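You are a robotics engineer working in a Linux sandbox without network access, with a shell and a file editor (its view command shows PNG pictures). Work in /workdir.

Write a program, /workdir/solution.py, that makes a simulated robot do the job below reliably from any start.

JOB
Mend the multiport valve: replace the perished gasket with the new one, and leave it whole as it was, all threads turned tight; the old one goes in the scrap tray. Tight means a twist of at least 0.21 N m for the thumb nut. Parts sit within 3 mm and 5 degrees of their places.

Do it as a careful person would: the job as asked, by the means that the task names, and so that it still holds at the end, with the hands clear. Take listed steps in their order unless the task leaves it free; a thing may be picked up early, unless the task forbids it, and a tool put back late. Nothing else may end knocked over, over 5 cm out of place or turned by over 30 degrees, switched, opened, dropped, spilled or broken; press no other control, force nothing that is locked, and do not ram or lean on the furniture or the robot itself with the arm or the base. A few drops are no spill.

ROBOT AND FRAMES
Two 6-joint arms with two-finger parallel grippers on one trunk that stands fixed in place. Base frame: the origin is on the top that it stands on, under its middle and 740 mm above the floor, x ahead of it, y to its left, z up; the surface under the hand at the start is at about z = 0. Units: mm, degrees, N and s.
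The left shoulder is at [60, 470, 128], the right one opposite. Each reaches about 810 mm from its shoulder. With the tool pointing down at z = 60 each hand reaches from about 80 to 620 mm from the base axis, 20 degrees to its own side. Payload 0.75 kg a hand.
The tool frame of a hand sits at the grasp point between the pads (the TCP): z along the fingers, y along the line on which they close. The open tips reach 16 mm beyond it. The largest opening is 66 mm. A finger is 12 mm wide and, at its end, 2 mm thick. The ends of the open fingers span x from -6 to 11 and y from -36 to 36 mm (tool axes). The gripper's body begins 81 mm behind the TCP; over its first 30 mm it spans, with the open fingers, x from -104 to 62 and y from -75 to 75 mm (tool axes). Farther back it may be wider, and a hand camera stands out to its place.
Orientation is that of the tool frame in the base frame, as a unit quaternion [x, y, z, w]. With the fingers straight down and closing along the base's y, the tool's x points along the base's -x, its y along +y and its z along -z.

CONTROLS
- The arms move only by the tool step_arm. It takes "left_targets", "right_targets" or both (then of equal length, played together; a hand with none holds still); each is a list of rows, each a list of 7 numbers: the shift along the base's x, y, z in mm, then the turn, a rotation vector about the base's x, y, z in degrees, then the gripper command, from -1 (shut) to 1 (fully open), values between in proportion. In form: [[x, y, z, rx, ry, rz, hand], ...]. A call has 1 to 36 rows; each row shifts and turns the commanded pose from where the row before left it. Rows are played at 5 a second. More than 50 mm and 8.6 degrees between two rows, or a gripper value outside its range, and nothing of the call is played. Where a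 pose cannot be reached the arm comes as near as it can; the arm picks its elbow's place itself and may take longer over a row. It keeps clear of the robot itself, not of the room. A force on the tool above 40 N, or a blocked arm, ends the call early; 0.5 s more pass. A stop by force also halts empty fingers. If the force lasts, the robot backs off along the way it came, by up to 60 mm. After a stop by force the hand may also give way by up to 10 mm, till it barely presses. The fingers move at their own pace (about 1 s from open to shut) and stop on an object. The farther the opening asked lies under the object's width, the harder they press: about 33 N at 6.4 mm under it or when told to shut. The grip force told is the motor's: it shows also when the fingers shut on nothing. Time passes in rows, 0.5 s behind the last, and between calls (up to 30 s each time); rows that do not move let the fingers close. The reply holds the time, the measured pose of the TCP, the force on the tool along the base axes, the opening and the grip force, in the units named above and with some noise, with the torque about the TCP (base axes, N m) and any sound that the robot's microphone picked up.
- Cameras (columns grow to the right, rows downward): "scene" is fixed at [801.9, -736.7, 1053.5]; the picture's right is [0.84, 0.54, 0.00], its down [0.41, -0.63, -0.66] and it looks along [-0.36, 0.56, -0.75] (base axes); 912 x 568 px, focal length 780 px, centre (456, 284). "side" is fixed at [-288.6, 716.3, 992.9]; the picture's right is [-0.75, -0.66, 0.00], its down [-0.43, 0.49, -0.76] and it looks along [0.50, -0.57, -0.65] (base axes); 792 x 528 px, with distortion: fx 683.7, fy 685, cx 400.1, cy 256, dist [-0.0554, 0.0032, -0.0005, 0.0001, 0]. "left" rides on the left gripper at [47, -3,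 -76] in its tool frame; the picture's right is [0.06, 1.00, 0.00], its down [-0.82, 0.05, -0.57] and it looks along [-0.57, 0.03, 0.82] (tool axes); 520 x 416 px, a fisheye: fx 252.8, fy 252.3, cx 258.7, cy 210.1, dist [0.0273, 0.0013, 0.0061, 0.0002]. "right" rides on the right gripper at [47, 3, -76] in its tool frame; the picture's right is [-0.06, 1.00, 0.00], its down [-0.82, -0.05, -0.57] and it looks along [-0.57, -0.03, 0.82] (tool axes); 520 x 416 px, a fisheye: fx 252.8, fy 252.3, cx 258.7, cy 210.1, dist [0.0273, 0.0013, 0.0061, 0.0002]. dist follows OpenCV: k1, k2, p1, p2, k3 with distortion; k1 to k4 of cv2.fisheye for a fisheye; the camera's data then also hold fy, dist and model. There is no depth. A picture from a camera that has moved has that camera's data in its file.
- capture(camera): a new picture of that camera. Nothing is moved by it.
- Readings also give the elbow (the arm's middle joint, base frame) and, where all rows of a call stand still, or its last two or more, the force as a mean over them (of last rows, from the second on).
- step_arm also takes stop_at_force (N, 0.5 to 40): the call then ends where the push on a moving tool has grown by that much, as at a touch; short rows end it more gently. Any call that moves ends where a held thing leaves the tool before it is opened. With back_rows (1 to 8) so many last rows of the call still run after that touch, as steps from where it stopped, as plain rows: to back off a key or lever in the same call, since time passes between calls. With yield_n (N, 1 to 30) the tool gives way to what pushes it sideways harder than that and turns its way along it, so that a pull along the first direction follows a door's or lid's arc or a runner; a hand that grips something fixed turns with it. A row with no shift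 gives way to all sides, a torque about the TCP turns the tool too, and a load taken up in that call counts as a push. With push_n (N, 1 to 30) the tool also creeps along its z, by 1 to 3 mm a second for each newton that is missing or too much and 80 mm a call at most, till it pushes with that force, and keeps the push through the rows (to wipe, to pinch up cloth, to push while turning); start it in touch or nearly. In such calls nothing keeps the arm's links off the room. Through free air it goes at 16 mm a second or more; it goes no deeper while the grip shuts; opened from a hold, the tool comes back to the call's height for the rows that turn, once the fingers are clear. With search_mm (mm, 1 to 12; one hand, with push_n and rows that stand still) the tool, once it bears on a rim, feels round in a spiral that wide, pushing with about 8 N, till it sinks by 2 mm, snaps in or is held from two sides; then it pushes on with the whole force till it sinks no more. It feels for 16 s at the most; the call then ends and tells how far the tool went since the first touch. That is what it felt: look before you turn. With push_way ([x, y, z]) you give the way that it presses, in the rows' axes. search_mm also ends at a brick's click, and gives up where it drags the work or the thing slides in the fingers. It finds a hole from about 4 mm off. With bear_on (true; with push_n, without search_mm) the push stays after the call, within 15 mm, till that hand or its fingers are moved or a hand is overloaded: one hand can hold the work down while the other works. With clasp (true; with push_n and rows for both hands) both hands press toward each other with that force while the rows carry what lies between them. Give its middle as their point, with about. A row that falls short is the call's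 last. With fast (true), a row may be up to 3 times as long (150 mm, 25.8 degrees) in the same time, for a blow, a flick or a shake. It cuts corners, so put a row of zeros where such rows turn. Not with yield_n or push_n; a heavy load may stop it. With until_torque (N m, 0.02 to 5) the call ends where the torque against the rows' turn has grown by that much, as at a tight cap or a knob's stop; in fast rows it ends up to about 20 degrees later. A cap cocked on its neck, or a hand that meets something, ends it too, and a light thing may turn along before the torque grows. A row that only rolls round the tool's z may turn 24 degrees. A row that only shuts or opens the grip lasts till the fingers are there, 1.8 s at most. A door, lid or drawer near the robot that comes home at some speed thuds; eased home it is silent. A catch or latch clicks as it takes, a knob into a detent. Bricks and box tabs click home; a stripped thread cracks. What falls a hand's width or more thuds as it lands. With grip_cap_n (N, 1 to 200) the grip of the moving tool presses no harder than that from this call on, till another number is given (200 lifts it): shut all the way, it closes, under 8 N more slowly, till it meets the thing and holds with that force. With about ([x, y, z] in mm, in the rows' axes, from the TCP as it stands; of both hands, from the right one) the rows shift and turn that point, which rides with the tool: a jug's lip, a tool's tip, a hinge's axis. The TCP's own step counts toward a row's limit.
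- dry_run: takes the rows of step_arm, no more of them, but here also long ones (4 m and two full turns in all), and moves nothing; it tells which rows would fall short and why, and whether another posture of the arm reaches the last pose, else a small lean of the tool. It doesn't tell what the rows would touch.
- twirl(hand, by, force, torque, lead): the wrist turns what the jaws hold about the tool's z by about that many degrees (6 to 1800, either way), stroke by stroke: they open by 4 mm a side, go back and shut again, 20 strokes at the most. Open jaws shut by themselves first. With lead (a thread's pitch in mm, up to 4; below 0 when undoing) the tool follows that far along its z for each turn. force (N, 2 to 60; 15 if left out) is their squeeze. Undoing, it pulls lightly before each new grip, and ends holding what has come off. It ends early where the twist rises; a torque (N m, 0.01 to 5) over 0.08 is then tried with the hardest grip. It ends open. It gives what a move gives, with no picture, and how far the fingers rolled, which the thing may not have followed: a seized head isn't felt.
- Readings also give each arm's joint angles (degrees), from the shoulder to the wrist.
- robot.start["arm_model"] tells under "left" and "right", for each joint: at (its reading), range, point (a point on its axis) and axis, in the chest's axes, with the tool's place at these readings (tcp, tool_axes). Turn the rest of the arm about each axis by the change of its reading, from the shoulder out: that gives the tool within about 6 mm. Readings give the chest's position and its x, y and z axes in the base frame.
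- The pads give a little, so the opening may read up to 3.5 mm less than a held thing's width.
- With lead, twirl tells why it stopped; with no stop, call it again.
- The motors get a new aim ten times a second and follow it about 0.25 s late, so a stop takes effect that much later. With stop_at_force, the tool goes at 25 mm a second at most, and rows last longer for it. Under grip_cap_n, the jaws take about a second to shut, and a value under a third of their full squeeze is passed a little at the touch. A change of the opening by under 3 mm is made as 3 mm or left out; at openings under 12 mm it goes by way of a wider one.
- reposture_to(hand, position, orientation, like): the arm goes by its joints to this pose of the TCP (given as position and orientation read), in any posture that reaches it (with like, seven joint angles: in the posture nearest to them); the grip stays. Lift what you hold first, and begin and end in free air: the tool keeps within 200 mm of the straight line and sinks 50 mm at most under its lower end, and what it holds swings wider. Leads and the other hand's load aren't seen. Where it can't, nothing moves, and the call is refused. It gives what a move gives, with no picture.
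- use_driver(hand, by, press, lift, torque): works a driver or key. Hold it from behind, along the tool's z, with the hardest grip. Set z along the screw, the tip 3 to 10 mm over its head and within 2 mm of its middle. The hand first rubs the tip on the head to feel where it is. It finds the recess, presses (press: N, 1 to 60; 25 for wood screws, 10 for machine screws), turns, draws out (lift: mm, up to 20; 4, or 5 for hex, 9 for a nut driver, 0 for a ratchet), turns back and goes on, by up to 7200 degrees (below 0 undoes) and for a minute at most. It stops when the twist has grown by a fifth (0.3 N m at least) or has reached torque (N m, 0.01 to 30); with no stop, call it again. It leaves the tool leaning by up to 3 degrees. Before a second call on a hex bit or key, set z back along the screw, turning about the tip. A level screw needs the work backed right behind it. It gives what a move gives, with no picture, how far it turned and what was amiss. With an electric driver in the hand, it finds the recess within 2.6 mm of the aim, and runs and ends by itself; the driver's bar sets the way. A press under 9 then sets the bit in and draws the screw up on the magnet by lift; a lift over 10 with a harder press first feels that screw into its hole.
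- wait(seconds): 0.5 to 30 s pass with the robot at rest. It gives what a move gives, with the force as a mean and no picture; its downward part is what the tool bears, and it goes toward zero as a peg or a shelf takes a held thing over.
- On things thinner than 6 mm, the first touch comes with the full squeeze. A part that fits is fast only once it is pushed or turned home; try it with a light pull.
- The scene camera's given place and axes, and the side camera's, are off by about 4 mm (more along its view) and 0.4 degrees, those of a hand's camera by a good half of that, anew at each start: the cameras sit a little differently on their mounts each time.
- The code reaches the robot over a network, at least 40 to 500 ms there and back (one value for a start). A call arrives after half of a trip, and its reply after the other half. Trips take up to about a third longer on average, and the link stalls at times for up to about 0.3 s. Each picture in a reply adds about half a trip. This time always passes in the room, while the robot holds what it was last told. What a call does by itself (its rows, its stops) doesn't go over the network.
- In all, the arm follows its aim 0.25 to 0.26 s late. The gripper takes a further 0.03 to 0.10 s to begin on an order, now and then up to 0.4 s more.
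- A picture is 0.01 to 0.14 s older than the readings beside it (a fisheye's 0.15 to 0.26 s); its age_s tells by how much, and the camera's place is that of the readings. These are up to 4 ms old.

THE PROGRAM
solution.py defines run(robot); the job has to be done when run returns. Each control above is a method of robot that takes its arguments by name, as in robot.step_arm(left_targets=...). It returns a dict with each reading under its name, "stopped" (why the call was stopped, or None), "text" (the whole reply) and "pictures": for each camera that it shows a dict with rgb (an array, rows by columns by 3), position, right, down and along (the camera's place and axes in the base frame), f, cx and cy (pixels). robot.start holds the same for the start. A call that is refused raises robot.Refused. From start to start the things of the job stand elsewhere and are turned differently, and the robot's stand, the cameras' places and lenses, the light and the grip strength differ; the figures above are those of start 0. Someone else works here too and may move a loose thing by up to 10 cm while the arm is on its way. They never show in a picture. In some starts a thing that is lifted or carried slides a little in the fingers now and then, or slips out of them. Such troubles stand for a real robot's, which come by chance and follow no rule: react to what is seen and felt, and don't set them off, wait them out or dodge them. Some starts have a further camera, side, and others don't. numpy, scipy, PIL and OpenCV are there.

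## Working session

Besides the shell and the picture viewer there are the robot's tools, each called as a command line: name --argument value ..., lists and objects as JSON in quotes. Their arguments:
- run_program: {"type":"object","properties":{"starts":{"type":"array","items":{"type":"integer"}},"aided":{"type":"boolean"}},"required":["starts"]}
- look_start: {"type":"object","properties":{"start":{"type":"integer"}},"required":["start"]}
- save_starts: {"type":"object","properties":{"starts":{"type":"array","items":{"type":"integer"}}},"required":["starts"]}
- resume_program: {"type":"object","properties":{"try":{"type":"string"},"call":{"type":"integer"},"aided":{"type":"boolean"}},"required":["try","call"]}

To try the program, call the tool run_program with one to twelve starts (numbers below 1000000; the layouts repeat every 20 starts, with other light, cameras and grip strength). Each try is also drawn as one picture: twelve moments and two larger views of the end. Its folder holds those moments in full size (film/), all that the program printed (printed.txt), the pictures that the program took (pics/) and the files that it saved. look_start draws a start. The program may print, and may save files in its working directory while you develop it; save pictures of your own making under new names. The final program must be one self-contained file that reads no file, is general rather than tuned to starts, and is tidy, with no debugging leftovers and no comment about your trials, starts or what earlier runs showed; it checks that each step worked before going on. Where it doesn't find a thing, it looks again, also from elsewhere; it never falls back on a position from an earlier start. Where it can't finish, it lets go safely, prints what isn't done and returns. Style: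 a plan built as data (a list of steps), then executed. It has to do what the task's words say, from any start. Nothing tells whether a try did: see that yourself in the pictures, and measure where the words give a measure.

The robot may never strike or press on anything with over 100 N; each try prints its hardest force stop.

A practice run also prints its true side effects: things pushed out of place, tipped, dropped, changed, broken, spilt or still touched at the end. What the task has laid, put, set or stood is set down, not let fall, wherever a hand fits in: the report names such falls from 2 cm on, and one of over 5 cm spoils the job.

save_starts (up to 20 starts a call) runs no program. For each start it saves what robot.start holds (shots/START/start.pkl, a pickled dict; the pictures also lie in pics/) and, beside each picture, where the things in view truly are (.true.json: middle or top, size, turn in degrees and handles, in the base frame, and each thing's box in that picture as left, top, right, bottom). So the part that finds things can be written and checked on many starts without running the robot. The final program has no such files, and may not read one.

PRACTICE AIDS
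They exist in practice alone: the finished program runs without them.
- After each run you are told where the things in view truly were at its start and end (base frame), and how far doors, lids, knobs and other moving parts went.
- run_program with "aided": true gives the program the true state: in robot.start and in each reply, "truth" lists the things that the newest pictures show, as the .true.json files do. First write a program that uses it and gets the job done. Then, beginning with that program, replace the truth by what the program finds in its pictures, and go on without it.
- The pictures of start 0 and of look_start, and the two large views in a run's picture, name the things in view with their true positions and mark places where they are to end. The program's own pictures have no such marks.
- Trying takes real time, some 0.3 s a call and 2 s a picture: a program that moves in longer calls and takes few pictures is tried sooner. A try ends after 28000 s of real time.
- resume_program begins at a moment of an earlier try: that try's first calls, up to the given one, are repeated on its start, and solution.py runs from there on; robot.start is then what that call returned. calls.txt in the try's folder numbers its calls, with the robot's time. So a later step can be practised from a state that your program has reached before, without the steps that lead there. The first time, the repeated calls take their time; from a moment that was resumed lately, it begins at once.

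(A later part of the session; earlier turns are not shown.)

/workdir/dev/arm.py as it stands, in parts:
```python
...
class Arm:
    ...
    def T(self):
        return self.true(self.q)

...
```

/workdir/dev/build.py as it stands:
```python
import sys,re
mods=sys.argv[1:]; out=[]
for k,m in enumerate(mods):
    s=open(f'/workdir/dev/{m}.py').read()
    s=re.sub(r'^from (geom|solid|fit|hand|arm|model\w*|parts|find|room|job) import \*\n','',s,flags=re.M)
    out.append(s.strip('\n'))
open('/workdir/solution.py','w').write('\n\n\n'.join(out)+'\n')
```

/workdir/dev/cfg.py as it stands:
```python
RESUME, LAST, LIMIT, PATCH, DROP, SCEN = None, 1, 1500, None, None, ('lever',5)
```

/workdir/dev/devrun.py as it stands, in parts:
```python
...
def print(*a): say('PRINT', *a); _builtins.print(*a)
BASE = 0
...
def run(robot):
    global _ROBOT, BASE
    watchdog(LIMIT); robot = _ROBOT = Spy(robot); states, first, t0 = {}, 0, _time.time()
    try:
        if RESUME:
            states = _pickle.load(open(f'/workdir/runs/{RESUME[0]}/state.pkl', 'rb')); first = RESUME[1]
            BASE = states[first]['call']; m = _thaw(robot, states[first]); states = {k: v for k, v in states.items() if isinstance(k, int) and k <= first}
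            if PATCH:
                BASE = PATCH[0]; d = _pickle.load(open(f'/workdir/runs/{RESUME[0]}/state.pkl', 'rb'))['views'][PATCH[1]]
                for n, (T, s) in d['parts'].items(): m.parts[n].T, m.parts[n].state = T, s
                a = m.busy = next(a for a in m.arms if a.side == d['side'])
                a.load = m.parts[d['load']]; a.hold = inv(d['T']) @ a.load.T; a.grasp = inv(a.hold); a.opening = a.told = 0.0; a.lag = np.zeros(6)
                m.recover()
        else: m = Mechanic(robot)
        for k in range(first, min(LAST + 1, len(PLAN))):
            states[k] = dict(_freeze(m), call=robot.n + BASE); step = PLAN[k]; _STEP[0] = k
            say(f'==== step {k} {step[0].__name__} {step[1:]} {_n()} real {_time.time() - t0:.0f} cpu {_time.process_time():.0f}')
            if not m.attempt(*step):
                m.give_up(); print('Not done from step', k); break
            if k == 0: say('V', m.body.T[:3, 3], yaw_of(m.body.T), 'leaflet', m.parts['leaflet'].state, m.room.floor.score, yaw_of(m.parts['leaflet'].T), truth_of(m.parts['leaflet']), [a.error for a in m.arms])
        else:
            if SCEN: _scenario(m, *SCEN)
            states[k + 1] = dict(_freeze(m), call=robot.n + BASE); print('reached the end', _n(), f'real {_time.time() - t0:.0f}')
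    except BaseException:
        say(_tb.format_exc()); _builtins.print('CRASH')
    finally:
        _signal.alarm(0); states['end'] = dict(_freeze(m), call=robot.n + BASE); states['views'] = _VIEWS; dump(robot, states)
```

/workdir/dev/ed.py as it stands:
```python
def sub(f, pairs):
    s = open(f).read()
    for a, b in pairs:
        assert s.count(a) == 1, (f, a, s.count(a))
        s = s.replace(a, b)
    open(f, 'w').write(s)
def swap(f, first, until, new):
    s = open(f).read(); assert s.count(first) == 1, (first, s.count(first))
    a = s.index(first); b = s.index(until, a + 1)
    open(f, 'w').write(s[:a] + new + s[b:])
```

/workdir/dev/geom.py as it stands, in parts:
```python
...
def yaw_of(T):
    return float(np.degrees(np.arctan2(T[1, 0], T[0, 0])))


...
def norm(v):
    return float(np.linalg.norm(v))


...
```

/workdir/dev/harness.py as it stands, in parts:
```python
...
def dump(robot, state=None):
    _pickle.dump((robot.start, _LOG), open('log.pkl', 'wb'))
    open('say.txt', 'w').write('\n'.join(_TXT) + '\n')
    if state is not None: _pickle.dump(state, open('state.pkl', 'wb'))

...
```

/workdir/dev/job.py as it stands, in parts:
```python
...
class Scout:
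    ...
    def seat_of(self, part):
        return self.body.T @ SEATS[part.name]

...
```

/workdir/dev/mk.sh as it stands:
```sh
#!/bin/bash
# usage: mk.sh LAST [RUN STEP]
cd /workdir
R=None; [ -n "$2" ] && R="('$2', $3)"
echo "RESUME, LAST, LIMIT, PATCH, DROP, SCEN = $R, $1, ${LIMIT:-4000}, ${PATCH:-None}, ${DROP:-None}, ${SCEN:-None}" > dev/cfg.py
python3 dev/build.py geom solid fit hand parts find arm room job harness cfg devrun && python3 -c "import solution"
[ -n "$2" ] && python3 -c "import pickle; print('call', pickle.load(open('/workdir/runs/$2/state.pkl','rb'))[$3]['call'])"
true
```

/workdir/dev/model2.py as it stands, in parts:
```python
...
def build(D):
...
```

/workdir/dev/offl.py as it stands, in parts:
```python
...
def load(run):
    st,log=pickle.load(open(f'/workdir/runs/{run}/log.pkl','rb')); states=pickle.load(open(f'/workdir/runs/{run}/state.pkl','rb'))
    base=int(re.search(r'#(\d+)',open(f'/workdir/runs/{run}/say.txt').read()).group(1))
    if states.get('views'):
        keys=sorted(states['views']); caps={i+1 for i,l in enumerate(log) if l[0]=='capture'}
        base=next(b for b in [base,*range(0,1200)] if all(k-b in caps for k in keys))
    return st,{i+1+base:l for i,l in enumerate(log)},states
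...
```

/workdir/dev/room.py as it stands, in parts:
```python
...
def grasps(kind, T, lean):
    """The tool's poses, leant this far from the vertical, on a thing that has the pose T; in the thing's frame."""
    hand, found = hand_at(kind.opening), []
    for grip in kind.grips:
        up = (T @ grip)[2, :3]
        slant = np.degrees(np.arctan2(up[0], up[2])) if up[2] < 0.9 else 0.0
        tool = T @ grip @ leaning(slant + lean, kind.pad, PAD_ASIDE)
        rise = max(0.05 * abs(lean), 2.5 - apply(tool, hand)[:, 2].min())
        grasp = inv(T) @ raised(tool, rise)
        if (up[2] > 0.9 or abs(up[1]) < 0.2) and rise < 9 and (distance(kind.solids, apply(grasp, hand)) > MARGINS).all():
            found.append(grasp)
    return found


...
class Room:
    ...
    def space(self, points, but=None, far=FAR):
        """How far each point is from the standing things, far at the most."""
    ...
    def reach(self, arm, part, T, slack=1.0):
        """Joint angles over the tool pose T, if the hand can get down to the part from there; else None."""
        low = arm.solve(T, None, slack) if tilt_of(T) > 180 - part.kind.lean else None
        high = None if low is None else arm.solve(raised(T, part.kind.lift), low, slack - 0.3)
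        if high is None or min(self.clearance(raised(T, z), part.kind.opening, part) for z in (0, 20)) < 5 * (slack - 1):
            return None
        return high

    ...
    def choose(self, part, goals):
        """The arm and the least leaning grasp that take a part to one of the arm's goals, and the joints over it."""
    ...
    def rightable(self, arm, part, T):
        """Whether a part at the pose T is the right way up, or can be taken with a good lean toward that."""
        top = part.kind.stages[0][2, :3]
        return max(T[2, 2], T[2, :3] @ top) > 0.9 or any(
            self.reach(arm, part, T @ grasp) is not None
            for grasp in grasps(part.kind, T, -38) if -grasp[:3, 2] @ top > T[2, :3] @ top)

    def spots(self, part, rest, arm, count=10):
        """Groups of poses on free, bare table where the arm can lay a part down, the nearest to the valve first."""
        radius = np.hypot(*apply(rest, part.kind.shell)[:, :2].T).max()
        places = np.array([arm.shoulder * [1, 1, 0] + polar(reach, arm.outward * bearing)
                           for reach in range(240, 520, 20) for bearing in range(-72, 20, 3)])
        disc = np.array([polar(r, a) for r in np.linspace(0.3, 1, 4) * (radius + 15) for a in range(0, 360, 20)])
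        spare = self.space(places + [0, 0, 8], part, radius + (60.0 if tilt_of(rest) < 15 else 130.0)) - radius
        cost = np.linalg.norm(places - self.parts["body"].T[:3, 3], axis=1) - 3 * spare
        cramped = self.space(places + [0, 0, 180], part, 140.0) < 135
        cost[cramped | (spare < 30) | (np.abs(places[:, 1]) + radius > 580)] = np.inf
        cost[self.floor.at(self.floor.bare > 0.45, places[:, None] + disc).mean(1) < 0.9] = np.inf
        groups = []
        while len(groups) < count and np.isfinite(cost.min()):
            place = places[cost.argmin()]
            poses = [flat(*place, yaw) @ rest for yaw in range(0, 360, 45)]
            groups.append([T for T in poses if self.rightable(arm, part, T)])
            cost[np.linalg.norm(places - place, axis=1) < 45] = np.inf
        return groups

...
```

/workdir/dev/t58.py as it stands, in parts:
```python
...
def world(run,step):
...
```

```bash
cd /workdir/dev; export OMP_NUM_THREADS=1; sed -i 's/grasps(part.kind, T, -38)/grasps(part.kind, T, 38)/; s/abs(up\[1\]) < 0.2/abs(up[1]) < 0.45/' room.py; sed -i 's/if SCEN: _scenario(m, \*SCEN)/for sc in SCEN or (): _scenario(m, *sc)/' devrun.py; cd ..; SCEN="[('lever',4),('cover',2)]" LIMIT=2100 dev/mk.sh 8
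```

```text
(no output)
```

run_program --starts '[20,21,22,23,24,26,27,29,31,33,35,37]' --aided true

```text
start 20: the program ran to its end; ended at 2056 s after 854 calls; force stops 0; side effects: none; picture: runs/043_start20/film.png
truly, at the start (base frame, mm): new gasket middle [360.0, 193.0, 16.0], turned -106.0 degrees; valve cover middle [308.0, 0.0, 100.0], turned -90.0 degrees; thumb nut middle [374.0, 0.0, 104.0], turned -90.0 degrees; thumb nut middle [255.0, 76.0, 104.0], turned -90.0 degrees; thumb nut middle [254.0, -76.0, 104.0], turned -90.0 degrees; selector lever middle [264.0, 0.0, 139.0], turned -90.0 degrees; valve scrap top [392.0, -216.0, 4.0], turned -117.0 degrees; packing card middle [360.0, 193.0, 6.0], turned -116.0 degrees; scrap tray middle [392.0, -216.0, 16.0], turned -117.0 degrees; leaflet middle [622.0, 90.0, 133.0], turned -93.0 degrees
truly, at the end (base frame, mm): new gasket middle [360.0, 193.0, 16.0], turned -106.0 degrees; valve rotor middle [290.0, 0.0, 110.0], turned -90.0 degrees; valve cover middle [319.0, 413.0, 25.0], turned -45.0 degrees; thumb nut middle [192.0, -203.0, 23.0], turned -101.0 degrees; thumb nut middle [239.0, 180.0, 23.0], turned -159.0 degrees; thumb nut middle [267.0, -182.0, 23.0], turned -129.0 degrees; selector lever middle [128.0, 263.0, 9.0], turned -177.0 degrees; perished gasket middle [290.0, 0.0, 73.0], turned -90.0 degrees; valve scrap top [392.0, -216.0, 4.0], turned -117.0 degrees; packing card middle [360.0, 193.0, 6.0], turned -116.0 degrees; scrap tray middle [392.0, -216.0, 16.0], turned -117.0 degrees; leaflet middle [622.0, 90.0, 133.0], turned -93.0 degrees
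CYCLE true [79, 260, 10] y-150 t179 -> True true [130, 211, 9] y91 t4 55 calls
CYCLE true [120, 234, 12] y-120 t90 -> True true [147, 219, 9] y134 t4 53 calls
_tumble lever: the left hand cannot reach [137. 236. 107.]
CYCLE true [97, 242, 12] y106 t90 -> True true [110, 258, 9] y-45 t4 52 calls
_tumble lever: the left hand cannot reach [136. 238. 108.]
CYCLE true [123, 252, 12] y3 t90 -> True true [128, 263, 9] y-87 t4 50 calls
_tumble cover: the cover cannot be taken to its place
_tumble cover: the cover cannot be taken to its place
CRASH

start 21: the program ran to its end; ended at 1859 s after 856 calls; force stops 0; side effects: none; picture: runs/043_start21/film.png
truly, at the start (base frame, mm): new gasket middle [211.0, 283.0, 16.0], turned -119.0 degrees; valve cover middle [158.0, 50.0, 100.0], turned -90.0 degrees; thumb nut middle [224.0, 50.0, 104.0], turned -90.0 degrees; thumb nut middle [105.0, 126.0, 104.0], turned -90.0 degrees; thumb nut middle [105.0, -26.0, 104.0], turned -90.0 degrees; selector lever middle [114.0, 50.0, 139.0], turned -90.0 degrees; valve scrap top [129.0, -236.0, 4.0], turned -128.0 degrees; packing card middle [211.0, 283.0, 6.0], turned -129.0 degrees; leaflet middle [465.0, 65.0, 133.0], turned -96.0 degrees; scrap tray middle [129.0, -236.0, 16.0], turned -128.0 degrees
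truly, at the end (base frame, mm): new gasket middle [211.0, 283.0, 16.0], turned -119.0 degrees; valve rotor middle [140.0, 50.0, 110.0], turned -90.0 degrees; valve cover middle [470.0, 442.0, 25.0], turned 45.0 degrees; thumb nut middle [246.0, -109.0, 23.0], turned -138.0 degrees; thumb nut middle [310.0, 131.0, 23.0], turned 149.0 degrees; thumb nut middle [302.0, -51.0, 23.0], turned 166.0 degrees; selector lever middle [276.0, 447.0, 9.0], turned -90.0 degrees; perished gasket middle [140.0, 50.0, 73.0], turned -90.0 degrees; valve scrap top [129.0, -236.0, 4.0], turned -128.0 degrees; packing card middle [211.0, 283.0, 6.0], turned -129.0 degrees; leaflet middle [465.0, 65.0, 133.0], turned -96.0 degrees; scrap tray middle [129.0, -236.0, 16.0], turned -128.0 degrees
CYCLE true [314, 454, 9] y36 t4 -> True true [275, 449, 9] y-2 t4 24 calls
CYCLE true [291, 441, 12] y-17 t90 -> True true [329, 446, 9] y178 t4 55 calls
CYCLE true [285, 441, 9] y-165 t4 -> True true [330, 447, 9] y178 t4 24 calls
park lever: stopped in row 9 (left hand): the held thing left the tool; the commanded pose is now the measured one
CYCLE true [297, 451, 12] y130 t90 -> True true [276, 447, 9] y0 t4 76 calls
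_tumble cover: stopped in row 8 (left hand): the held thing left the tool; the commanded pose is now the measured one
_tumble cover: stopped in row 11 (left hand): the held thing left the tool; the commanded pose is now the measured one
_tumble cover: the cover cannot be taken to its place
_tumble cover: stopped in row 17 (left hand): the held thing left the tool; the commanded pose is now the measured one
CRASH

start 22: the program ran to its end; ended at 1890 s after 875 calls; force stops 0; side effects: none; picture: runs/043_start22/film.png
truly, at the start (base frame, mm): new gasket middle [142.0, 255.0, 16.0], turned -100.0 degrees; valve cover middle [158.0, 0.0, 100.0], turned -90.0 degrees; thumb nut middle [224.0, 0.0, 104.0], turned -90.0 degrees; thumb nut middle [105.0, 76.0, 104.0], turned -90.0 degrees; thumb nut middle [104.0, -76.0, 104.0], turned -90.0 degrees; selector lever middle [114.0, 0.0, 139.0], turned -90.0 degrees; valve scrap top [131.0, -189.0, 4.0], turned -88.0 degrees; leaflet middle [496.0, -25.0, 133.0], turned -87.0 degrees; packing card middle [142.0, 255.0, 6.0], turned -110.0 degrees; scrap tray middle [131.0, -189.0, 16.0], turned -88.0 degrees
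truly, at the end (base frame, mm): new gasket middle [142.0, 255.0, 16.0], turned -100.0 degrees; valve rotor middle [140.0, 0.0, 110.0], turned -90.0 degrees; valve cover middle [484.0, 363.0, 25.0], turned 45.0 degrees; thumb nut middle [317.0, 66.0, 23.0], turned -78.0 degrees; thumb nut middle [234.0, 160.0, 23.0], turned -170.0 degrees; thumb nut middle [315.0, -67.0, 23.0], turned -145.0 degrees; selector lever middle [304.0, 314.0, 9.0], turned -134.0 degrees; perished gasket middle [140.0, 0.0, 73.0], turned -90.0 degrees; valve scrap top [131.0, -189.0, 4.0], turned -88.0 degrees; leaflet middle [496.0, -25.0, 133.0], turned -87.0 degrees; scrap tray middle [131.0, -189.0, 16.0], turned -88.0 degrees; packing card middle [142.0, 255.0, 6.0], turned -110.0 degrees
park lever: there is no place to lay the lever down
CYCLE true [282, 253, 10] y-21 t179 -> True true [297, 296, 9] y-2 t4 88 calls
park lever: there is no place to lay the lever down
CYCLE true [313, 175, 10] y123 t179 -> True true [344, 276, 9] y136 t4 106 calls
CYCLE true [329, 301, 9] y129 t4 -> True true [343, 277, 9] y136 t4 28 calls
CYCLE true [330, 310, 9] y-61 t4 -> True true [304, 314, 9] y-44 t4 27 calls
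_tumble cover: stopped in row 7 (left hand): the held thing left the tool; the commanded pose is now the measured one
_tumble cover: the cover cannot be taken to its place
_tumble cover: the cover cannot be taken to its place
_tumble cover: stopped in row 11 (left hand): the held thing left the tool; the commanded pose is now the measured one
CRASH

start 23: the program ran to its end; ended at 2154 s after 890 calls; force stops 0; side effects: valve cover is still touched; picture: runs/043_start23/film.png
truly, at the start (base frame, mm): new gasket middle [348.0, 163.0, 16.0], turned -47.0 degrees; valve cover middle [258.0, 0.0, 100.0], turned -90.0 degrees; thumb nut middle [324.0, 0.0, 104.0], turned -90.0 degrees; thumb nut middle [205.0, 76.0, 104.0], turned -90.0 degrees; thumb nut middle [204.0, -76.0, 104.0], turned -90.0 degrees; selector lever middle [214.0, 0.0, 139.0], turned -90.0 degrees; valve scrap top [236.0, -319.0, 4.0], turned -56.0 degrees; packing card middle [348.0, 163.0, 6.0], turned -57.0 degrees; scrap tray middle [236.0, -319.0, 16.0], turned -56.0 degrees; leaflet middle [596.0, -19.0, 133.0], turned -83.0 degrees
truly, at the end (base frame, mm): new gasket middle [348.0, 163.0, 16.0], turned -47.0 degrees; valve rotor middle [240.0, 0.0, 110.0], turned -90.0 degrees; valve cover middle [501.0, -423.0, 108.0], turned -180.0 degrees; thumb nut middle [222.0, 217.0, 23.0], turned -99.0 degrees; thumb nut middle [139.0, 174.0, 23.0], turned -136.0 degrees; thumb nut middle [160.0, -178.0, 23.0], turned -154.0 degrees; selector lever middle [415.0, -199.0, 9.0], turned 92.0 degrees; perished gasket middle [240.0, 0.0, 73.0], turned -90.0 degrees; valve scrap top [236.0, -319.0, 4.0], turned -56.0 degrees; scrap tray middle [236.0, -319.0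, 16.0], turned -56.0 degrees; leaflet middle [596.0, -19.0, 133.0], turned -83.0 degrees; packing card middle [348.0, 163.0, 6.0], turned -57.0 degrees
CYCLE true [420, -218, 9] y66 t4 -> True true [369, -218, 9] y44 t4 27 calls
CYCLE true [387, -212, 9] y22 t4 -> True true [361, -201, 9] y0 t4 24 calls
CYCLE true [361, -191, 9] y-62 t4 -> True true [408, -180, 9] y-135 t4 26 calls
CYCLE true [384, -186, 12] y-9 t90 -> True true [415, -199, 9] y-178 t4 54 calls
_tumble cover: the cover cannot be taken to its place
_tumble cover: the cover cannot be taken to its place
_tumble cover: the cover is not seen in the fingers
CRASH

start 24: the program ran to its end; ended at 2071 s after 862 calls; force stops 0; side effects: valve cover is still touched; picture: runs/043_start24/film.png
truly, at the start (base frame, mm): new gasket middle [188.0, 271.0, 16.0], turned -81.0 degrees; valve cover middle [208.0, 0.0, 100.0], turned -90.0 degrees; thumb nut middle [274.0, 0.0, 104.0], turned -90.0 degrees; thumb nut middle [155.0, 76.0, 104.0], turned -90.0 degrees; thumb nut middle [155.0, -76.0, 104.0], turned -90.0 degrees; selector lever middle [164.0, 0.0, 139.0], turned -90.0 degrees; valve scrap top [169.0, -233.0, 4.0], turned -129.0 degrees; leaflet middle [516.0, 87.0, 133.0], turned -108.0 degrees; packing card middle [188.0, 271.0, 6.0], turned -91.0 degrees; scrap tray middle [169.0, -233.0, 16.0], turned -129.0 degrees
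truly, at the end (base frame, mm): new gasket middle [188.0, 271.0, 16.0], turned -81.0 degrees; valve rotor middle [190.0, 0.0, 110.0], turned -90.0 degrees; valve cover middle [307.0, -500.0, 31.0], turned 179.0 degrees; thumb nut middle [290.0, -328.0, 23.0], turned -129.0 degrees; thumb nut middle [270.0, 162.0, 23.0], turned -139.0 degrees; thumb nut middle [383.0, -340.0, 23.0], turned 178.0 degrees; selector lever middle [497.0, -308.0, 9.0], turned -46.0 degrees; perished gasket middle [190.0, 0.0, 73.0], turned -90.0 degrees; valve scrap top [169.0, -233.0, 4.0], turned -129.0 degrees; scrap tray middle [169.0, -233.0, 16.0], turned -129.0 degrees; packing card middle [188.0, 271.0, 6.0], turned -91.0 degrees
CYCLE true [529, -291, 9] y6 t4 -> True true [489, -290, 9] y1 t4 25 calls
park lever: no free way for the right arm
CYCLE true [517, -178, 12] y1 t90 -> True true [497, -308, 9] y44 t4 54 calls
CYCLE true [509, -277, 9] y37 t4 -> True true [495, -308, 9] y44 t4 25 calls
CYCLE true [505, -335, 12] y121 t90 -> True true [497, -308, 9] y44 t4 52 calls
_tumble cover: the cover cannot be taken to its place
_tumble cover: the cover cannot be taken to its place
_tumble cover: the cover cannot be taken to its place
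CRASH

start 26: the program ran to its end; ended at 1845 s after 876 calls; force stops 0; side effects: none; picture: runs/043_start26/film.png
truly, at the start (base frame, mm): new gasket middle [330.0, 341.0, 16.0], turned -100.0 degrees; valve cover middle [258.0, 50.0, 100.0], turned -90.0 degrees; thumb nut middle [324.0, 50.0, 104.0], turned -90.0 degrees; thumb nut middle [205.0, 126.0, 104.0], turned -90.0 degrees; thumb nut middle [205.0, -26.0, 104.0], turned -90.0 degrees; selector lever middle [214.0, 50.0, 139.0], turned -90.0 degrees; valve scrap top [200.0, -208.0, 4.0], turned -123.0 degrees; packing card middle [330.0, 341.0, 6.0], turned -110.0 degrees; scrap tray middle [200.0, -208.0, 16.0], turned -123.0 degrees; leaflet middle [572.0, -4.0, 133.0], turned -91.0 degrees
truly, at the end (base frame, mm): new gasket middle [330.0, 341.0, 16.0], turned -100.0 degrees; valve rotor middle [240.0, 50.0, 110.0], turned -90.0 degrees; valve cover middle [551.0, 404.0, 25.0], turned -30.0 degrees; thumb nut middle [336.0, 210.0, 23.0], turned -98.0 degrees; thumb nut middle [394.0, 157.0, 23.0], turned -88.0 degrees; thumb nut middle [254.0, 241.0, 23.0], turned -78.0 degrees; selector lever middle [118.0, 261.0, 9.0], turned -137.0 degrees; perished gasket middle [240.0, 50.0, 73.0], turned -90.0 degrees; valve scrap top [200.0, -208.0, 4.0], turned -123.0 degrees; packing card middle [330.0, 341.0, 6.0], turned -110.0 degrees; scrap tray middle [200.0, -208.0, 16.0], turned -123.0 degrees; leaflet middle [572.0, -4.0, 133.0], turned -91.0 degrees
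_tumble lever: the left hand cannot reach [146. 242. 109.]
CYCLE true [119, 261, 9] y125 t4 -> True true [155, 223, 9] y135 t4 25 calls
CYCLE true [147, 220, 9] y148 t4 -> True true [155, 223, 9] y135 t4 26 calls
CYCLE true [134, 240, 9] y-108 t4 -> True true [136, 268, 9] y-89 t4 28 calls
CYCLE true [139, 245, 10] y99 t179 -> True true [118, 261, 9] y-47 t4 114 calls
_tumble cover: the cover cannot be taken to its place
_tumble cover: the cover cannot be taken to its place
_tumble cover: the cover is not seen in the fingers
_tumble cover: the cover is not seen in the fingers
CRASH

start 27: the program ran to its end; ended at 1963 s after 896 calls; force stops 0; side effects: none; picture: runs/043_start27/film.png
truly, at the start (base frame, mm): new gasket middle [352.0, 239.0, 16.0], turned -65.0 degrees; valve cover middle [308.0, 0.0, 100.0], turned -90.0 degrees; thumb nut middle [374.0, 0.0, 104.0], turned -90.0 degrees; thumb nut middle [255.0, 76.0, 104.0], turned -90.0 degrees; thumb nut middle [254.0, -76.0, 104.0], turned -90.0 degrees; selector lever middle [264.0, 0.0, 139.0], turned -90.0 degrees; valve scrap top [303.0, -261.0, 4.0], turned -80.0 degrees; packing card middle [352.0, 239.0, 6.0], turned -75.0 degrees; scrap tray middle [303.0, -261.0, 16.0], turned -80.0 degrees; leaflet middle [603.0, 103.0, 133.0], turned -83.0 degrees
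truly, at the end (base frame, mm): new gasket middle [352.0, 239.0, 16.0], turned -65.0 degrees; valve rotor middle [290.0, -1.0, 110.0], turned -90.0 degrees; valve cover middle [547.0, -360.0, 25.0], turned -135.0 degrees; thumb nut middle [424.0, -141.0, 23.0], turned -75.0 degrees; thumb nut middle [198.0, 177.0, 23.0], turned -89.0 degrees; thumb nut middle [157.0, -151.0, 23.0], turned -86.0 degrees; selector lever middle [358.0, -460.0, 9.0], turned 90.0 degrees; valve scrap top [303.0, -261.0, 4.0], turned -80.0 degrees; scrap tray middle [303.0, -261.0, 16.0], turned -80.0 degrees; packing card middle [352.0, 239.0, 6.0], turned -75.0 degrees
CYCLE true [347, -476, 12] y34 t90 -> True true [305, -463, 9] y2 t4 51 calls
CYCLE true [281, -473, 12] y-134 t90 -> True true [358, -463, 9] y175 t4 54 calls
CYCLE true [335, -461, 9] y21 t4 -> True true [305, -460, 9] y-2 t4 25 calls
CYCLE true [309, -384, 12] y38 t90 -> True true [358, -460, 9] y-180 t4 53 calls
_tumble cover: the cover cannot be taken to its place
_tumble cover: the cover cannot be taken to its place
_tumble cover: stopped in row 9 (right hand): the held thing left the tool; the commanded pose is now the measured one
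CRASH

start 29: the program ran to its end; ended at 2093 s after 944 calls; force stops 0; side effects: none; picture: runs/043_start29/film.png
truly, at the start (base frame, mm): new gasket middle [209.0, 221.0, 16.0], turned -93.0 degrees; valve cover middle [158.0, 50.0, 100.0], turned -90.0 degrees; thumb nut middle [224.0, 50.0, 104.0], turned -90.0 degrees; thumb nut middle [105.0, 126.0, 104.0], turned -90.0 degrees; thumb nut middle [105.0, -26.0, 104.0], turned -90.0 degrees; selector lever middle [114.0, 50.0, 139.0], turned -90.0 degrees; valve scrap top [167.0, -203.0, 4.0], turned -62.0 degrees; leaflet middle [474.0, 114.0, 133.0], turned -75.0 degrees; packing card middle [209.0, 221.0, 6.0], turned -103.0 degrees; scrap tray middle [167.0, -203.0, 16.0], turned -62.0 degrees
truly, at the end (base frame, mm): new gasket middle [209.0, 221.0, 16.0], turned -93.0 degrees; valve rotor middle [140.0, 51.0, 110.0], turned -90.0 degrees; valve cover middle [449.0, 483.0, 25.0], turned 46.0 degrees; thumb nut middle [312.0, 130.0, 23.0], turned -149.0 degrees; thumb nut middle [337.0, 51.0, 23.0], turned 99.0 degrees; thumb nut middle [306.0, -48.0, 23.0], turned 173.0 degrees; selector lever middle [277.0, 435.0, 9.0], turned -91.0 degrees; perished gasket middle [140.0, 50.0, 73.0], turned -90.0 degrees; valve scrap top [167.0, -203.0, 4.0], turned -62.0 degrees; leaflet middle [474.0, 114.0, 133.0], turned -75.0 degrees; scrap tray middle [167.0, -203.0, 16.0], turned -62.0 degrees; packing card middle [209.0, 221.0, 6.0], turned -103.0 degrees
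CYCLE true [271, 379, 12] y126 t90 -> True true [280, 454, 9] y-44 t4 51 calls
CYCLE true [271, 463, 12] y-47 t90 -> True true [321, 416, 9] y136 t4 55 calls
CYCLE true [348, 459, 12] y27 t90 -> True true [327, 436, 9] y-180 t4 52 calls
CYCLE true [314, 433, 10] y137 t179 -> True true [277, 435, 9] y-1 t4 78 calls
_tumble cover: the cover cannot be taken to its place
_tumble cover: the cover cannot be taken to its place
_tumble cover: the cover is not seen in the fingers
CRASH

start 31: the program ran to its end; ended at 1951 s after 937 calls; force stops 0; side effects: valve cover is still touched; picture: runs/043_start31/film.png
truly, at the start (base frame, mm): new gasket middle [277.0, 148.0, 16.0], turned -50.0 degrees; valve cover middle [308.0, -50.0, 100.0], turned -90.0 degrees; thumb nut middle [374.0, -50.0, 104.0], turned -90.0 degrees; thumb nut middle [255.0, 26.0, 104.0], turned -90.0 degrees; thumb nut middle [254.0, -126.0, 104.0], turned -90.0 degrees; selector lever middle [264.0, -50.0, 139.0], turned -90.0 degrees; valve scrap top [407.0, -218.0, 4.0], turned -58.0 degrees; packing card middle [277.0, 148.0, 6.0], turned -60.0 degrees; scrap tray middle [407.0, -218.0, 16.0], turned -58.0 degrees; leaflet middle [642.0, 0.0, 133.0], turned -93.0 degrees
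truly, at the end (base frame, mm): new gasket middle [277.0, 148.0, 16.0], turned -50.0 degrees; valve rotor middle [290.0, -50.0, 110.0], turned -90.0 degrees; valve cover middle [318.0, -465.0, 112.0], turned -135.0 degrees; thumb nut middle [259.0, -267.0, 23.0], turned -119.0 degrees; thumb nut middle [413.0, 120.0, 23.0], turned -85.0 degrees; thumb nut middle [154.0, -179.0, 23.0], turned -86.0 degrees; selector lever middle [500.0, -410.0, 9.0], turned -46.0 degrees; perished gasket middle [290.0, -50.0, 73.0], turned -90.0 degrees; valve scrap top [407.0, -218.0, 4.0], turned -58.0 degrees; scrap tray middle [407.0, -218.0, 16.0], turned -58.0 degrees; packing card middle [277.0, 148.0, 6.0], turned -60.0 degrees
CYCLE true [531, -396, 9] y-76 t4 -> True true [491, -391, 9] y1 t4 26 calls
CYCLE true [533, -369, 12] y-113 t90 -> True true [493, -392, 9] y0 t4 50 calls
CYCLE true [543, -463, 10] y171 t179 -> True true [501, -410, 9] y45 t4 81 calls
CYCLE true [496, -367, 10] y-100 t179 -> True true [500, -410, 9] y44 t4 58 calls
_tumble cover: the cover cannot be taken to its place
_tumble cover: the cover cannot be taken to its place
_tumble cover: the cover cannot be taken to its place
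CRASH

start 33: the program ran to its end; ended at 2134 s after 915 calls; force stops 0; side effects: none; picture: runs/043_start33/film.png
truly, at the start (base frame, mm): new gasket middle [260.0, 120.0, 16.0], turned -61.0 degrees; valve cover middle [258.0, -50.0, 100.0], turned -90.0 degrees; thumb nut middle [324.0, -50.0, 104.0], turned -90.0 degrees; thumb nut middle [205.0, 26.0, 104.0], turned -90.0 degrees; thumb nut middle [204.0, -126.0, 104.0], turned -90.0 degrees; selector lever middle [214.0, -50.0, 139.0], turned -90.0 degrees; valve scrap top [276.0, -277.0, 4.0], turned -128.0 degrees; packing card middle [260.0, 120.0, 6.0], turned -71.0 degrees; scrap tray middle [276.0, -277.0, 16.0], turned -128.0 degrees; leaflet middle [568.0, 47.0, 133.0], turned -91.0 degrees
truly, at the end (base frame, mm): new gasket middle [260.0, 120.0, 16.0], turned -61.0 degrees; valve rotor middle [240.0, -50.0, 110.0], turned -91.0 degrees; valve cover middle [466.0, -490.0, 25.0], turned -136.0 degrees; thumb nut middle [396.0, -161.0, 23.0], turned -115.0 degrees; thumb nut middle [390.0, 95.0, 23.0], turned -77.0 degrees; thumb nut middle [134.0, -219.0, 23.0], turned -84.0 degrees; selector lever middle [483.0, -321.0, 9.0], turned -90.0 degrees; perished gasket middle [240.0, -50.0, 73.0], turned -90.0 degrees; valve scrap top [276.0, -277.0, 4.0], turned -128.0 degrees; scrap tray middle [276.0, -277.0, 16.0], turned -128.0 degrees
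_tumble lever: no grasp takes the lever to its place
_tumble lever: no grasp takes the lever to its place
_tumble lever: no grasp takes the lever to its place
_tumble lever: no grasp takes the lever to its place
_tumble lever: no grasp takes the lever to its place
_tumble lever: no grasp takes the lever to its place
_tumble lever: no grasp takes the lever to its place
_tumble cover: the cover cannot be taken to its place
_tumble cover: the cover cannot be taken to its place
_tumble cover: the cover is not seen in the fingers
_tumble cover: the cover cannot be taken to its place
_tumble cover: the cover cannot be taken to its place
CRASH

start 35: the program ran to its end; ended at 2071 s after 842 calls; force stops 0; side effects: valve cover is still touched; picture: runs/043_start35/film.png
truly, at the start (base frame, mm): new gasket middle [228.0, 228.0, 16.0], turned -78.0 degrees; valve cover middle [208.0, -50.0, 100.0], turned -90.0 degrees; thumb nut middle [274.0, -50.0, 104.0], turned -90.0 degrees; thumb nut middle [155.0, 26.0, 104.0], turned -90.0 degrees; thumb nut middle [155.0, -126.0, 104.0], turned -90.0 degrees; selector lever middle [164.0, -50.0, 139.0], turned -90.0 degrees; valve scrap top [259.0, -288.0, 4.0], turned -101.0 degrees; scrap tray middle [259.0, -288.0, 16.0], turned -101.0 degrees; leaflet middle [542.0, 12.0, 133.0], turned -78.0 degrees; packing card middle [228.0, 228.0, 6.0], turned -88.0 degrees
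truly, at the end (base frame, mm): new gasket middle [228.0, 228.0, 16.0], turned -78.0 degrees; valve rotor middle [190.0, -51.0, 110.0], turned -89.0 degrees; valve cover middle [537.0, -445.0, 25.0], turned 90.0 degrees; thumb nut middle [363.0, -130.0, 23.0], turned -111.0 degrees; thumb nut middle [350.0, 63.0, 23.0], turned -170.0 degrees; thumb nut middle [129.0, -244.0, 23.0], turned 161.0 degrees; selector lever middle [447.0, -310.0, 9.0], turned 134.0 degrees; perished gasket middle [190.0, -50.0, 73.0], turned -90.0 degrees; valve scrap top [259.0, -288.0, 4.0], turned -101.0 degrees; scrap tray middle [259.0, -288.0, 16.0], turned -101.0 degrees; packing card middle [228.0, 228.0, 6.0], turned -88.0 degrees
park cover: stopped in row 19 (right hand): the held thing left the tool; the commanded pose is now the measured one
CYCLE true [411, -338, 12] y109 t90 -> True true [403, -329, 9] y2 t4 52 calls
CYCLE true [397, -412, 12] y-115 t90 -> True true [411, -344, 9] y44 t4 51 calls
CYCLE true [432, -336, 12] y31 t90 -> True true [457, -327, 9] y-178 t4 50 calls
CYCLE true [452, -314, 9] y-126 t4 -> True true [447, -310, 9] y-136 t4 26 calls
_tumble cover: the cover cannot be taken to its place
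_tumble cover: the cover cannot be taken to its place
CRASH

start 37: the program ran to its end; ended at 1963 s after 936 calls; force stops 0; side effects: valve cover is still touched; picture: runs/043_start37/film.png
truly, at the start (base frame, mm): new gasket middle [300.0, 174.0, 16.0], turned -72.0 degrees; valve cover middle [208.0, 0.0, 100.0], turned -90.0 degrees; thumb nut middle [274.0, 0.0, 104.0], turned -90.0 degrees; thumb nut middle [155.0, 76.0, 104.0], turned -90.0 degrees; thumb nut middle [154.0, -76.0, 104.0], turned -90.0 degrees; selector lever middle [164.0, 0.0, 139.0], turned -90.0 degrees; valve scrap top [237.0, -224.0, 4.0], turned -100.0 degrees; packing card middle [300.0, 174.0, 6.0], turned -82.0 degrees; scrap tray middle [237.0, -224.0, 16.0], turned -100.0 degrees; leaflet middle [542.0, 66.0, 133.0], turned -92.0 degrees
truly, at the end (base frame, mm): new gasket middle [300.0, 174.0, 16.0], turned -72.0 degrees; valve rotor middle [190.0, 1.0, 110.0], turned -90.0 degrees; valve cover middle [317.0, 403.0, 27.0], turned -45.0 degrees; thumb nut middle [372.0, 81.0, 23.0], turned -88.0 degrees; thumb nut middle [179.0, 194.0, 23.0], turned -175.0 degrees; thumb nut middle [372.0, -82.0, 23.0], turned -39.0 degrees; selector lever middle [562.0, 420.0, 9.0], turned 90.0 degrees; perished gasket middle [190.0, 0.0, 73.0], turned -90.0 degrees; valve scrap top [237.0, -224.0, 4.0], turned -100.0 degrees; packing card middle [300.0, 174.0, 6.0], turned -82.0 degrees; scrap tray middle [237.0, -224.0, 16.0], turned -100.0 degrees; leaflet middle [542.0, 66.0, 133.0], turned -92.0 degrees
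CYCLE true [509, 364, 12] y-108 t90 -> True true [510, 420, 9] y0 t4 50 calls
CYCLE true [543, 422, 9] y-7 t4 -> True true [510, 418, 9] y0 t4 29 calls
CYCLE true [519, 427, 9] y-23 t4 -> True true [520, 438, 9] y-45 t4 26 calls
CYCLE true [548, 425, 9] y-100 t4 -> True true [562, 420, 9] y-180 t4 27 calls
_tumble cover: the cover cannot be taken to its place
_tumble cover: the cover is not seen in the fingers
_tumble cover: the cover cannot be taken to its place
_tumble cover: the cover cannot be taken to its place
CRASH
```

```bash
cd /workdir; grep -E "==== step (1|2) |took lever|V \[" runs/043_start33/say.txt | cut -c1-200; grep -A1 "look" runs/043_start33/say.txt | grep "lever moved" | head -6 | cut -c1-170; for s in 76 78; do grep -E "INJECT|Not done" runs/041_start$s/say.txt | cut -c1-150; tail -1 runs/041_start$s/calls.txt; done; cd dev; cat > t62.py <<'E'
from t58 import *
for step in (2,9):
    m=world('043_start33',step); p=m.parts['lever']; print(p.T[:3,3],yaw_of(p.T),p.state,[ (n,x.T[:2,3].round()) for n,x in m.parts.items() if x.state=='loose'])
    for arm in m.arms:
        print(arm.side,[len(g) for g in m.room.spots(p,p.kind.rests[0],arm)],[(l,sum(m.room.reach(arm,p,p.T@g) is not None for g in grasps(p.kind,p.T,l))) for l in (0,8,-8,15,-15,30,-30)])
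    c=m.room.choose(p,lambda _:[[m.seat_of(p)]]); print(c and (c[0].side,c[2].round()))
E
OMP_NUM_THREADS=1 python3 t62.py
```

```text
V [246.6 -50.3   0. ] 0.11 leaflet fixed 1.1847491 0.00 unseen [array([-0.2,  0. ,  0. ,  1.3, -1.3, -0.8,  0. ,  0. , -1. , -0.2, -0.1,  0.5]), array([-0.1,  0.1,  0.1,  1.3, -0.3,  4.5,  7.3, -2.6, 
==== step 1 park ('lever',) #31 t=94 real 176 cpu 29
#36 t=108 took lever right T [250.3 -49.4 149.9] head 20 lean 0 q [67. 21. 76. -1. 83. 42.] gap 28.40
==== step 2 unscrew ('nut 1',) #51 t=136 real 211 cpu 31
       lever moved [-0.4 -0.3  0.1 -0.   0.2  0.1] at [246.2 -50.6 129.1] y0 t0.0 true [214, -50, 139] y0 t0 err [ 6.2 -0.7  0.2]
       lever moved [ 0.3 -0.  -0.2  0.2 -0.4 -0.1] at [244.9 -51.4 216.1] y-0 t0.0 true [213, -51, 227] y0 t0 err [ 5.9 -0.3 -0.9]
       lever moved [ 0.5  0.2 -0.6  0.3 -0.4  0. ] at [ 516.9 -323.4   86.9] y-0 t3.8 true [483, -323, 95] y0 t3 err [ 7.2 -0.3  0.2]
       lever moved [-1.2 -0.3  0.9 -0.5  0.7  0.8] at [ 516.  -321.     1.4] y1 t3.3 true [483, -321, 9] y0 t4 err [ 6.5 -0.3  1.1]
#43 t=111 INJECT lever 11 14 [ 449.1 -367.1   87.9] gap 0.00
#367 t=958 INJECT cover 9 12 [244.4 -49.4 164.1] gap 0.00
PRINT Not done from step 13
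405 1047.5 s step_arm
#229 t=706 INJECT cover 6 16 [429.1 167.  146.6] gap 0.00
PRINT Not done from step 8
285 831.6 s step_arm
[ 516.  -321.     1.4] 0.7078584544987657 loose [('lever', array([ 516., -321.])), ('new gasket', array([267., 119.])), ('tray', array([ 281., -278.]))]
left [8, 8, 8, 8, 8, 8, 8, 8, 8, 8] [(0, 0), (8, 0), (-8, 0), (15, 0), (-15, 0), (30, 0), (-30, 0)]
right [8, 8, 8, 8, 8, 8, 8, 8, 8, 8] [(0, 5), (8, 5), (-8, 5), (15, 5), (-15, 4), (30, 3), (-30, 4)]
('right', array([19., 27., 85., -2., 66., -6.]))Traceback (most recent call last):
  File "/workdir/dev/t62.py", line 3, in <module>
    m=world('043_start33',step); p=m.parts['lever']; print(p.T[:3,3],yaw_of(p.T),p.state,[ (n,x.T[:2,3].round()) for n,x in m.parts.items() if x.state=='loose'])
  File "/workdir/dev/t58.py", line 6, in world
    st,log,states=load(run); S=states[step]
                               ~~~~~~^^^^^^
KeyError: 9
```

```bash
cd /workdir; grep -n -B8 -m1 "no grasp" runs/043_start33/say.txt | cut -c1-220; cd dev; sed -i "s/for step in (2,9)/for step in (8,'end')/" t62.py; OMP_NUM_THREADS=1 python3 t62.py
```

```text
135-       cover moved [-0.  -0.  -0.  -0.1 -0.1  0.2] at [ 458.2 -469.4   83.5] y-44 t0.1 true [464, -482, 108] y-45 t0 err [7.1 0.2 0.5]
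136-#206 t=730    sink 2.9 [-0.5  0.4  2. ] F [1.2, 0.7, 2.2]
137-#207 t=731    sink 0.8 [ 0.1 -0.7  0.7] F [-4.3, -0.6, 3.4]
138-#208 t=732    sink -1.4 [ 1.  -0.8  0.5] F [1.0, -0.6, 8.2]
139-#209 t=734    sink -3.5 [ 1.  -0.8  0.5] F [-0.7, -0.8, 12.9]
140-#213 t=739 look right arm [0. 0. 0. 0. 0. 0.] lever:20/0.96 cover:195/0.84 tray:8/0.89
141-       cover moved [-0.2 -0.3 -0.3 -0.4  0.4  0.1] at [ 460.6 -470.8    0.4] y-45 t0.1 true [466, -483, 25] y-45 t0 err [ 7.4 -0.5  0.4]
142----- tumble 0 #213 t=739
143:PRINT _tumble lever: no grasp takes the lever to its place
[ 516.  -321.     1.4] 0.7078584544987657 loose [('lever', array([ 516., -321.])), ('new gasket', array([267., 119.])), ('nut 1', array([ 404., -162.])), ('nut 2', array([397.,  95.])), ('nut 3', array([ 141., -220.])), ('tray', array([ 281., -278.]))]
left [8, 8, 8, 8, 8, 8, 8, 8, 8, 8] [(0, 0), (8, 0), (-8, 0), (15, 0), (-15, 0), (30, 0), (-30, 0)]
right [8, 8, 8, 8, 8, 8, 8, 8, 8, 8] [(0, 5), (8, 5), (-8, 5), (15, 5), (-15, 4), (30, 3), (-30, 4)]
('right', array([19., 26., 85., -3., 66., -6.]))
[ 516.  -321.     1.4] 0.7078584544987657 loose [('lever', array([ 516., -321.])), ('cover', array([ 461., -470.])), ('new gasket', array([267., 119.])), ('nut 1', array([ 404., -162.])), ('nut 2', array([397.,  95.])), ('nut 3', array([ 141., -220.])), ('tray', array([ 281., -278.]))]
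left [8, 8, 8, 8, 8, 8, 8, 8, 8, 8] [(0, 0), (8, 0), (-8, 0), (15, 0), (-15, 0), (30, 0), (-30, 0)]
right [] [(0, 5), (8, 5), (-8, 5), (15, 5), (-15, 4), (30, 3), (-30, 4)]
('right', array([19., 26., 85., -2., 66., -6.]))
```

```bash
cd /workdir/dev; python3 - <<'E'
from ed import *
import pickle, os
sub('room.py',[("""        cost = np.linalg.norm(places - self.parts["body"].T[:3, 3], axis=1) - 3 * spare
        cramped = self.space(places + [0, 0, 180], part, 140.0) < 135
        cost[cramped | (spare < 30) | (np.abs(places[:, 1]) + radius > 580)] = np.inf
""","""        cost = np.linalg.norm(places - self.parts["body"].T[:3, 3], axis=1) - 3 * spare + 1000 * (spare < 30)
        cramped = (self.space(places + [0, 0, 180], part, 140.0) < 135) | (spare < (30 if part.state == "seated" else 12))
        cost[cramped | (np.abs(places[:, 1]) + radius > 580)] = np.inf
""")])
sub('devrun.py',[("    global _ROBOT, BASE\n","    global _ROBOT, BASE, RESUME\n    if isinstance(RESUME, dict): RESUME = RESUME[min(RESUME, key=lambda t: abs(t - robot.start['time_s']))]\n")])
for s,step in ((76,13),(78,8)):
    S=pickle.load(open(f'/workdir/runs/041_start{s}/state.pkl','rb')); e=S['end']; print(e['call'],e['parts']['cover'])
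    e['parts']['cover']['state']='lost'
    os.makedirs(f'/workdir/runs/x{s}',exist_ok=True); pickle.dump({1:S[1],step:e},open(f'/workdir/runs/x{s}/state.pkl','wb'))
E
cd ..; cat > dev/mkr.sh <<'E'
#!/bin/bash
cd /workdir
echo "RESUME, LAST, LIMIT, PATCH, DROP, SCEN = $1, $2, ${LIMIT:-900}, None, None, ${SCEN:-None}" > dev/cfg.py
python3 dev/build.py geom solid fit hand parts find arm room job harness cfg devrun && python3 -c "import solution"
E
chmod +x dev/mkr.sh; sed -i 's/for k in range(first, min(LAST + 1, len(PLAN))):/for k in range(first, min((LAST if LAST >= 0 else first) + 1, len(PLAN))):/' dev/devrun.py; dev/mkr.sh "{1047:('x76',13),831:('x78',8)}" -1
```

```text
405 {'name': 'cover', 'T': array([[ 8.37255336e-01,  3.02346020e-01, -4.55620880e-01,
         8.01341460e+01],
       [-2.45536125e-01,  9.52379620e-01,  1.80790127e-01,
         9.87539082e+01],
       [ 4.88585217e-01, -3.94961132e-02,  8.71621789e-01,
         3.88977151e+01],
       [ 0.00000000e+00,  0.00000000e+00,  0.00000000e+00,
         1.00000000e+00]]), 'state': 'astray', 'turns': 0.0}
285 {'name': 'cover', 'T': array([[-1.52141594e-01,  9.78555319e-01,  1.38861162e-01,
         3.29855892e+02],
       [-9.73889302e-01, -1.72379957e-01,  1.47732115e-01,
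         2.54259019e+02],
       [ 1.68500928e-01, -1.12759201e-01,  9.79230718e-01,
         3.42039029e+01],
       [ 0.00000000e+00,  0.00000000e+00,  0.00000000e+00,
         1.00000000e+00]]), 'state': 'astray', 'turns': 0.0}
```

resume_program --try "041_start78" --call 285 --aided true

```text
start 78: the program ran to its end; ended at 960 s after 61 calls; force stops 0; side effects: none; picture: runs/044_start78/film.png
truly, at the start (base frame, mm): new gasket middle [249.0, 257.0, 16.0], turned -44.0 degrees; valve cover middle [308.0, 0.0, 100.0], turned -90.0 degrees; thumb nut middle [374.0, 0.0, 104.0], turned -90.0 degrees; thumb nut middle [255.0, 76.0, 104.0], turned -90.0 degrees; thumb nut middle [254.0, -76.0, 104.0], turned -90.0 degrees; selector lever middle [264.0, 0.0, 139.0], turned -90.0 degrees; valve scrap top [303.0, -222.0, 4.0], turned -70.0 degrees; scrap tray middle [303.0, -222.0, 16.0], turned -70.0 degrees; packing card middle [249.0, 257.0, 6.0], turned -54.0 degrees; leaflet middle [629.0, 18.0, 133.0], turned -92.0 degrees
truly, at the end (base frame, mm): new gasket middle [223.0, 275.0, 16.0], turned -31.0 degrees; valve rotor middle [290.0, 1.0, 110.0], turned -90.0 degrees; valve cover middle [435.0, 395.0, 25.0], turned -90.0 degrees; thumb nut middle [434.0, 134.0, 23.0], turned -88.0 degrees; thumb nut middle [166.0, 145.0, 23.0], turned -133.0 degrees; thumb nut middle [450.0, -154.0, 23.0], turned -128.0 degrees; selector lever middle [378.0, 193.0, 9.0], turned -92.0 degrees; perished gasket middle [290.0, 0.0, 73.0], turned -90.0 degrees; valve scrap top [303.0, -222.0, 4.0], turned -70.0 degrees; packing card middle [228.0, 272.0, 6.0], turned -44.0 degrees; scrap tray middle [303.0, -222.0, 16.0], turned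 -70.0 degrees; leaflet middle [629.0, 18.0, 133.0], turned -92.0 degrees
park cover: the cover has swung in the fingers
reached the end #346 t=960 real 80
```

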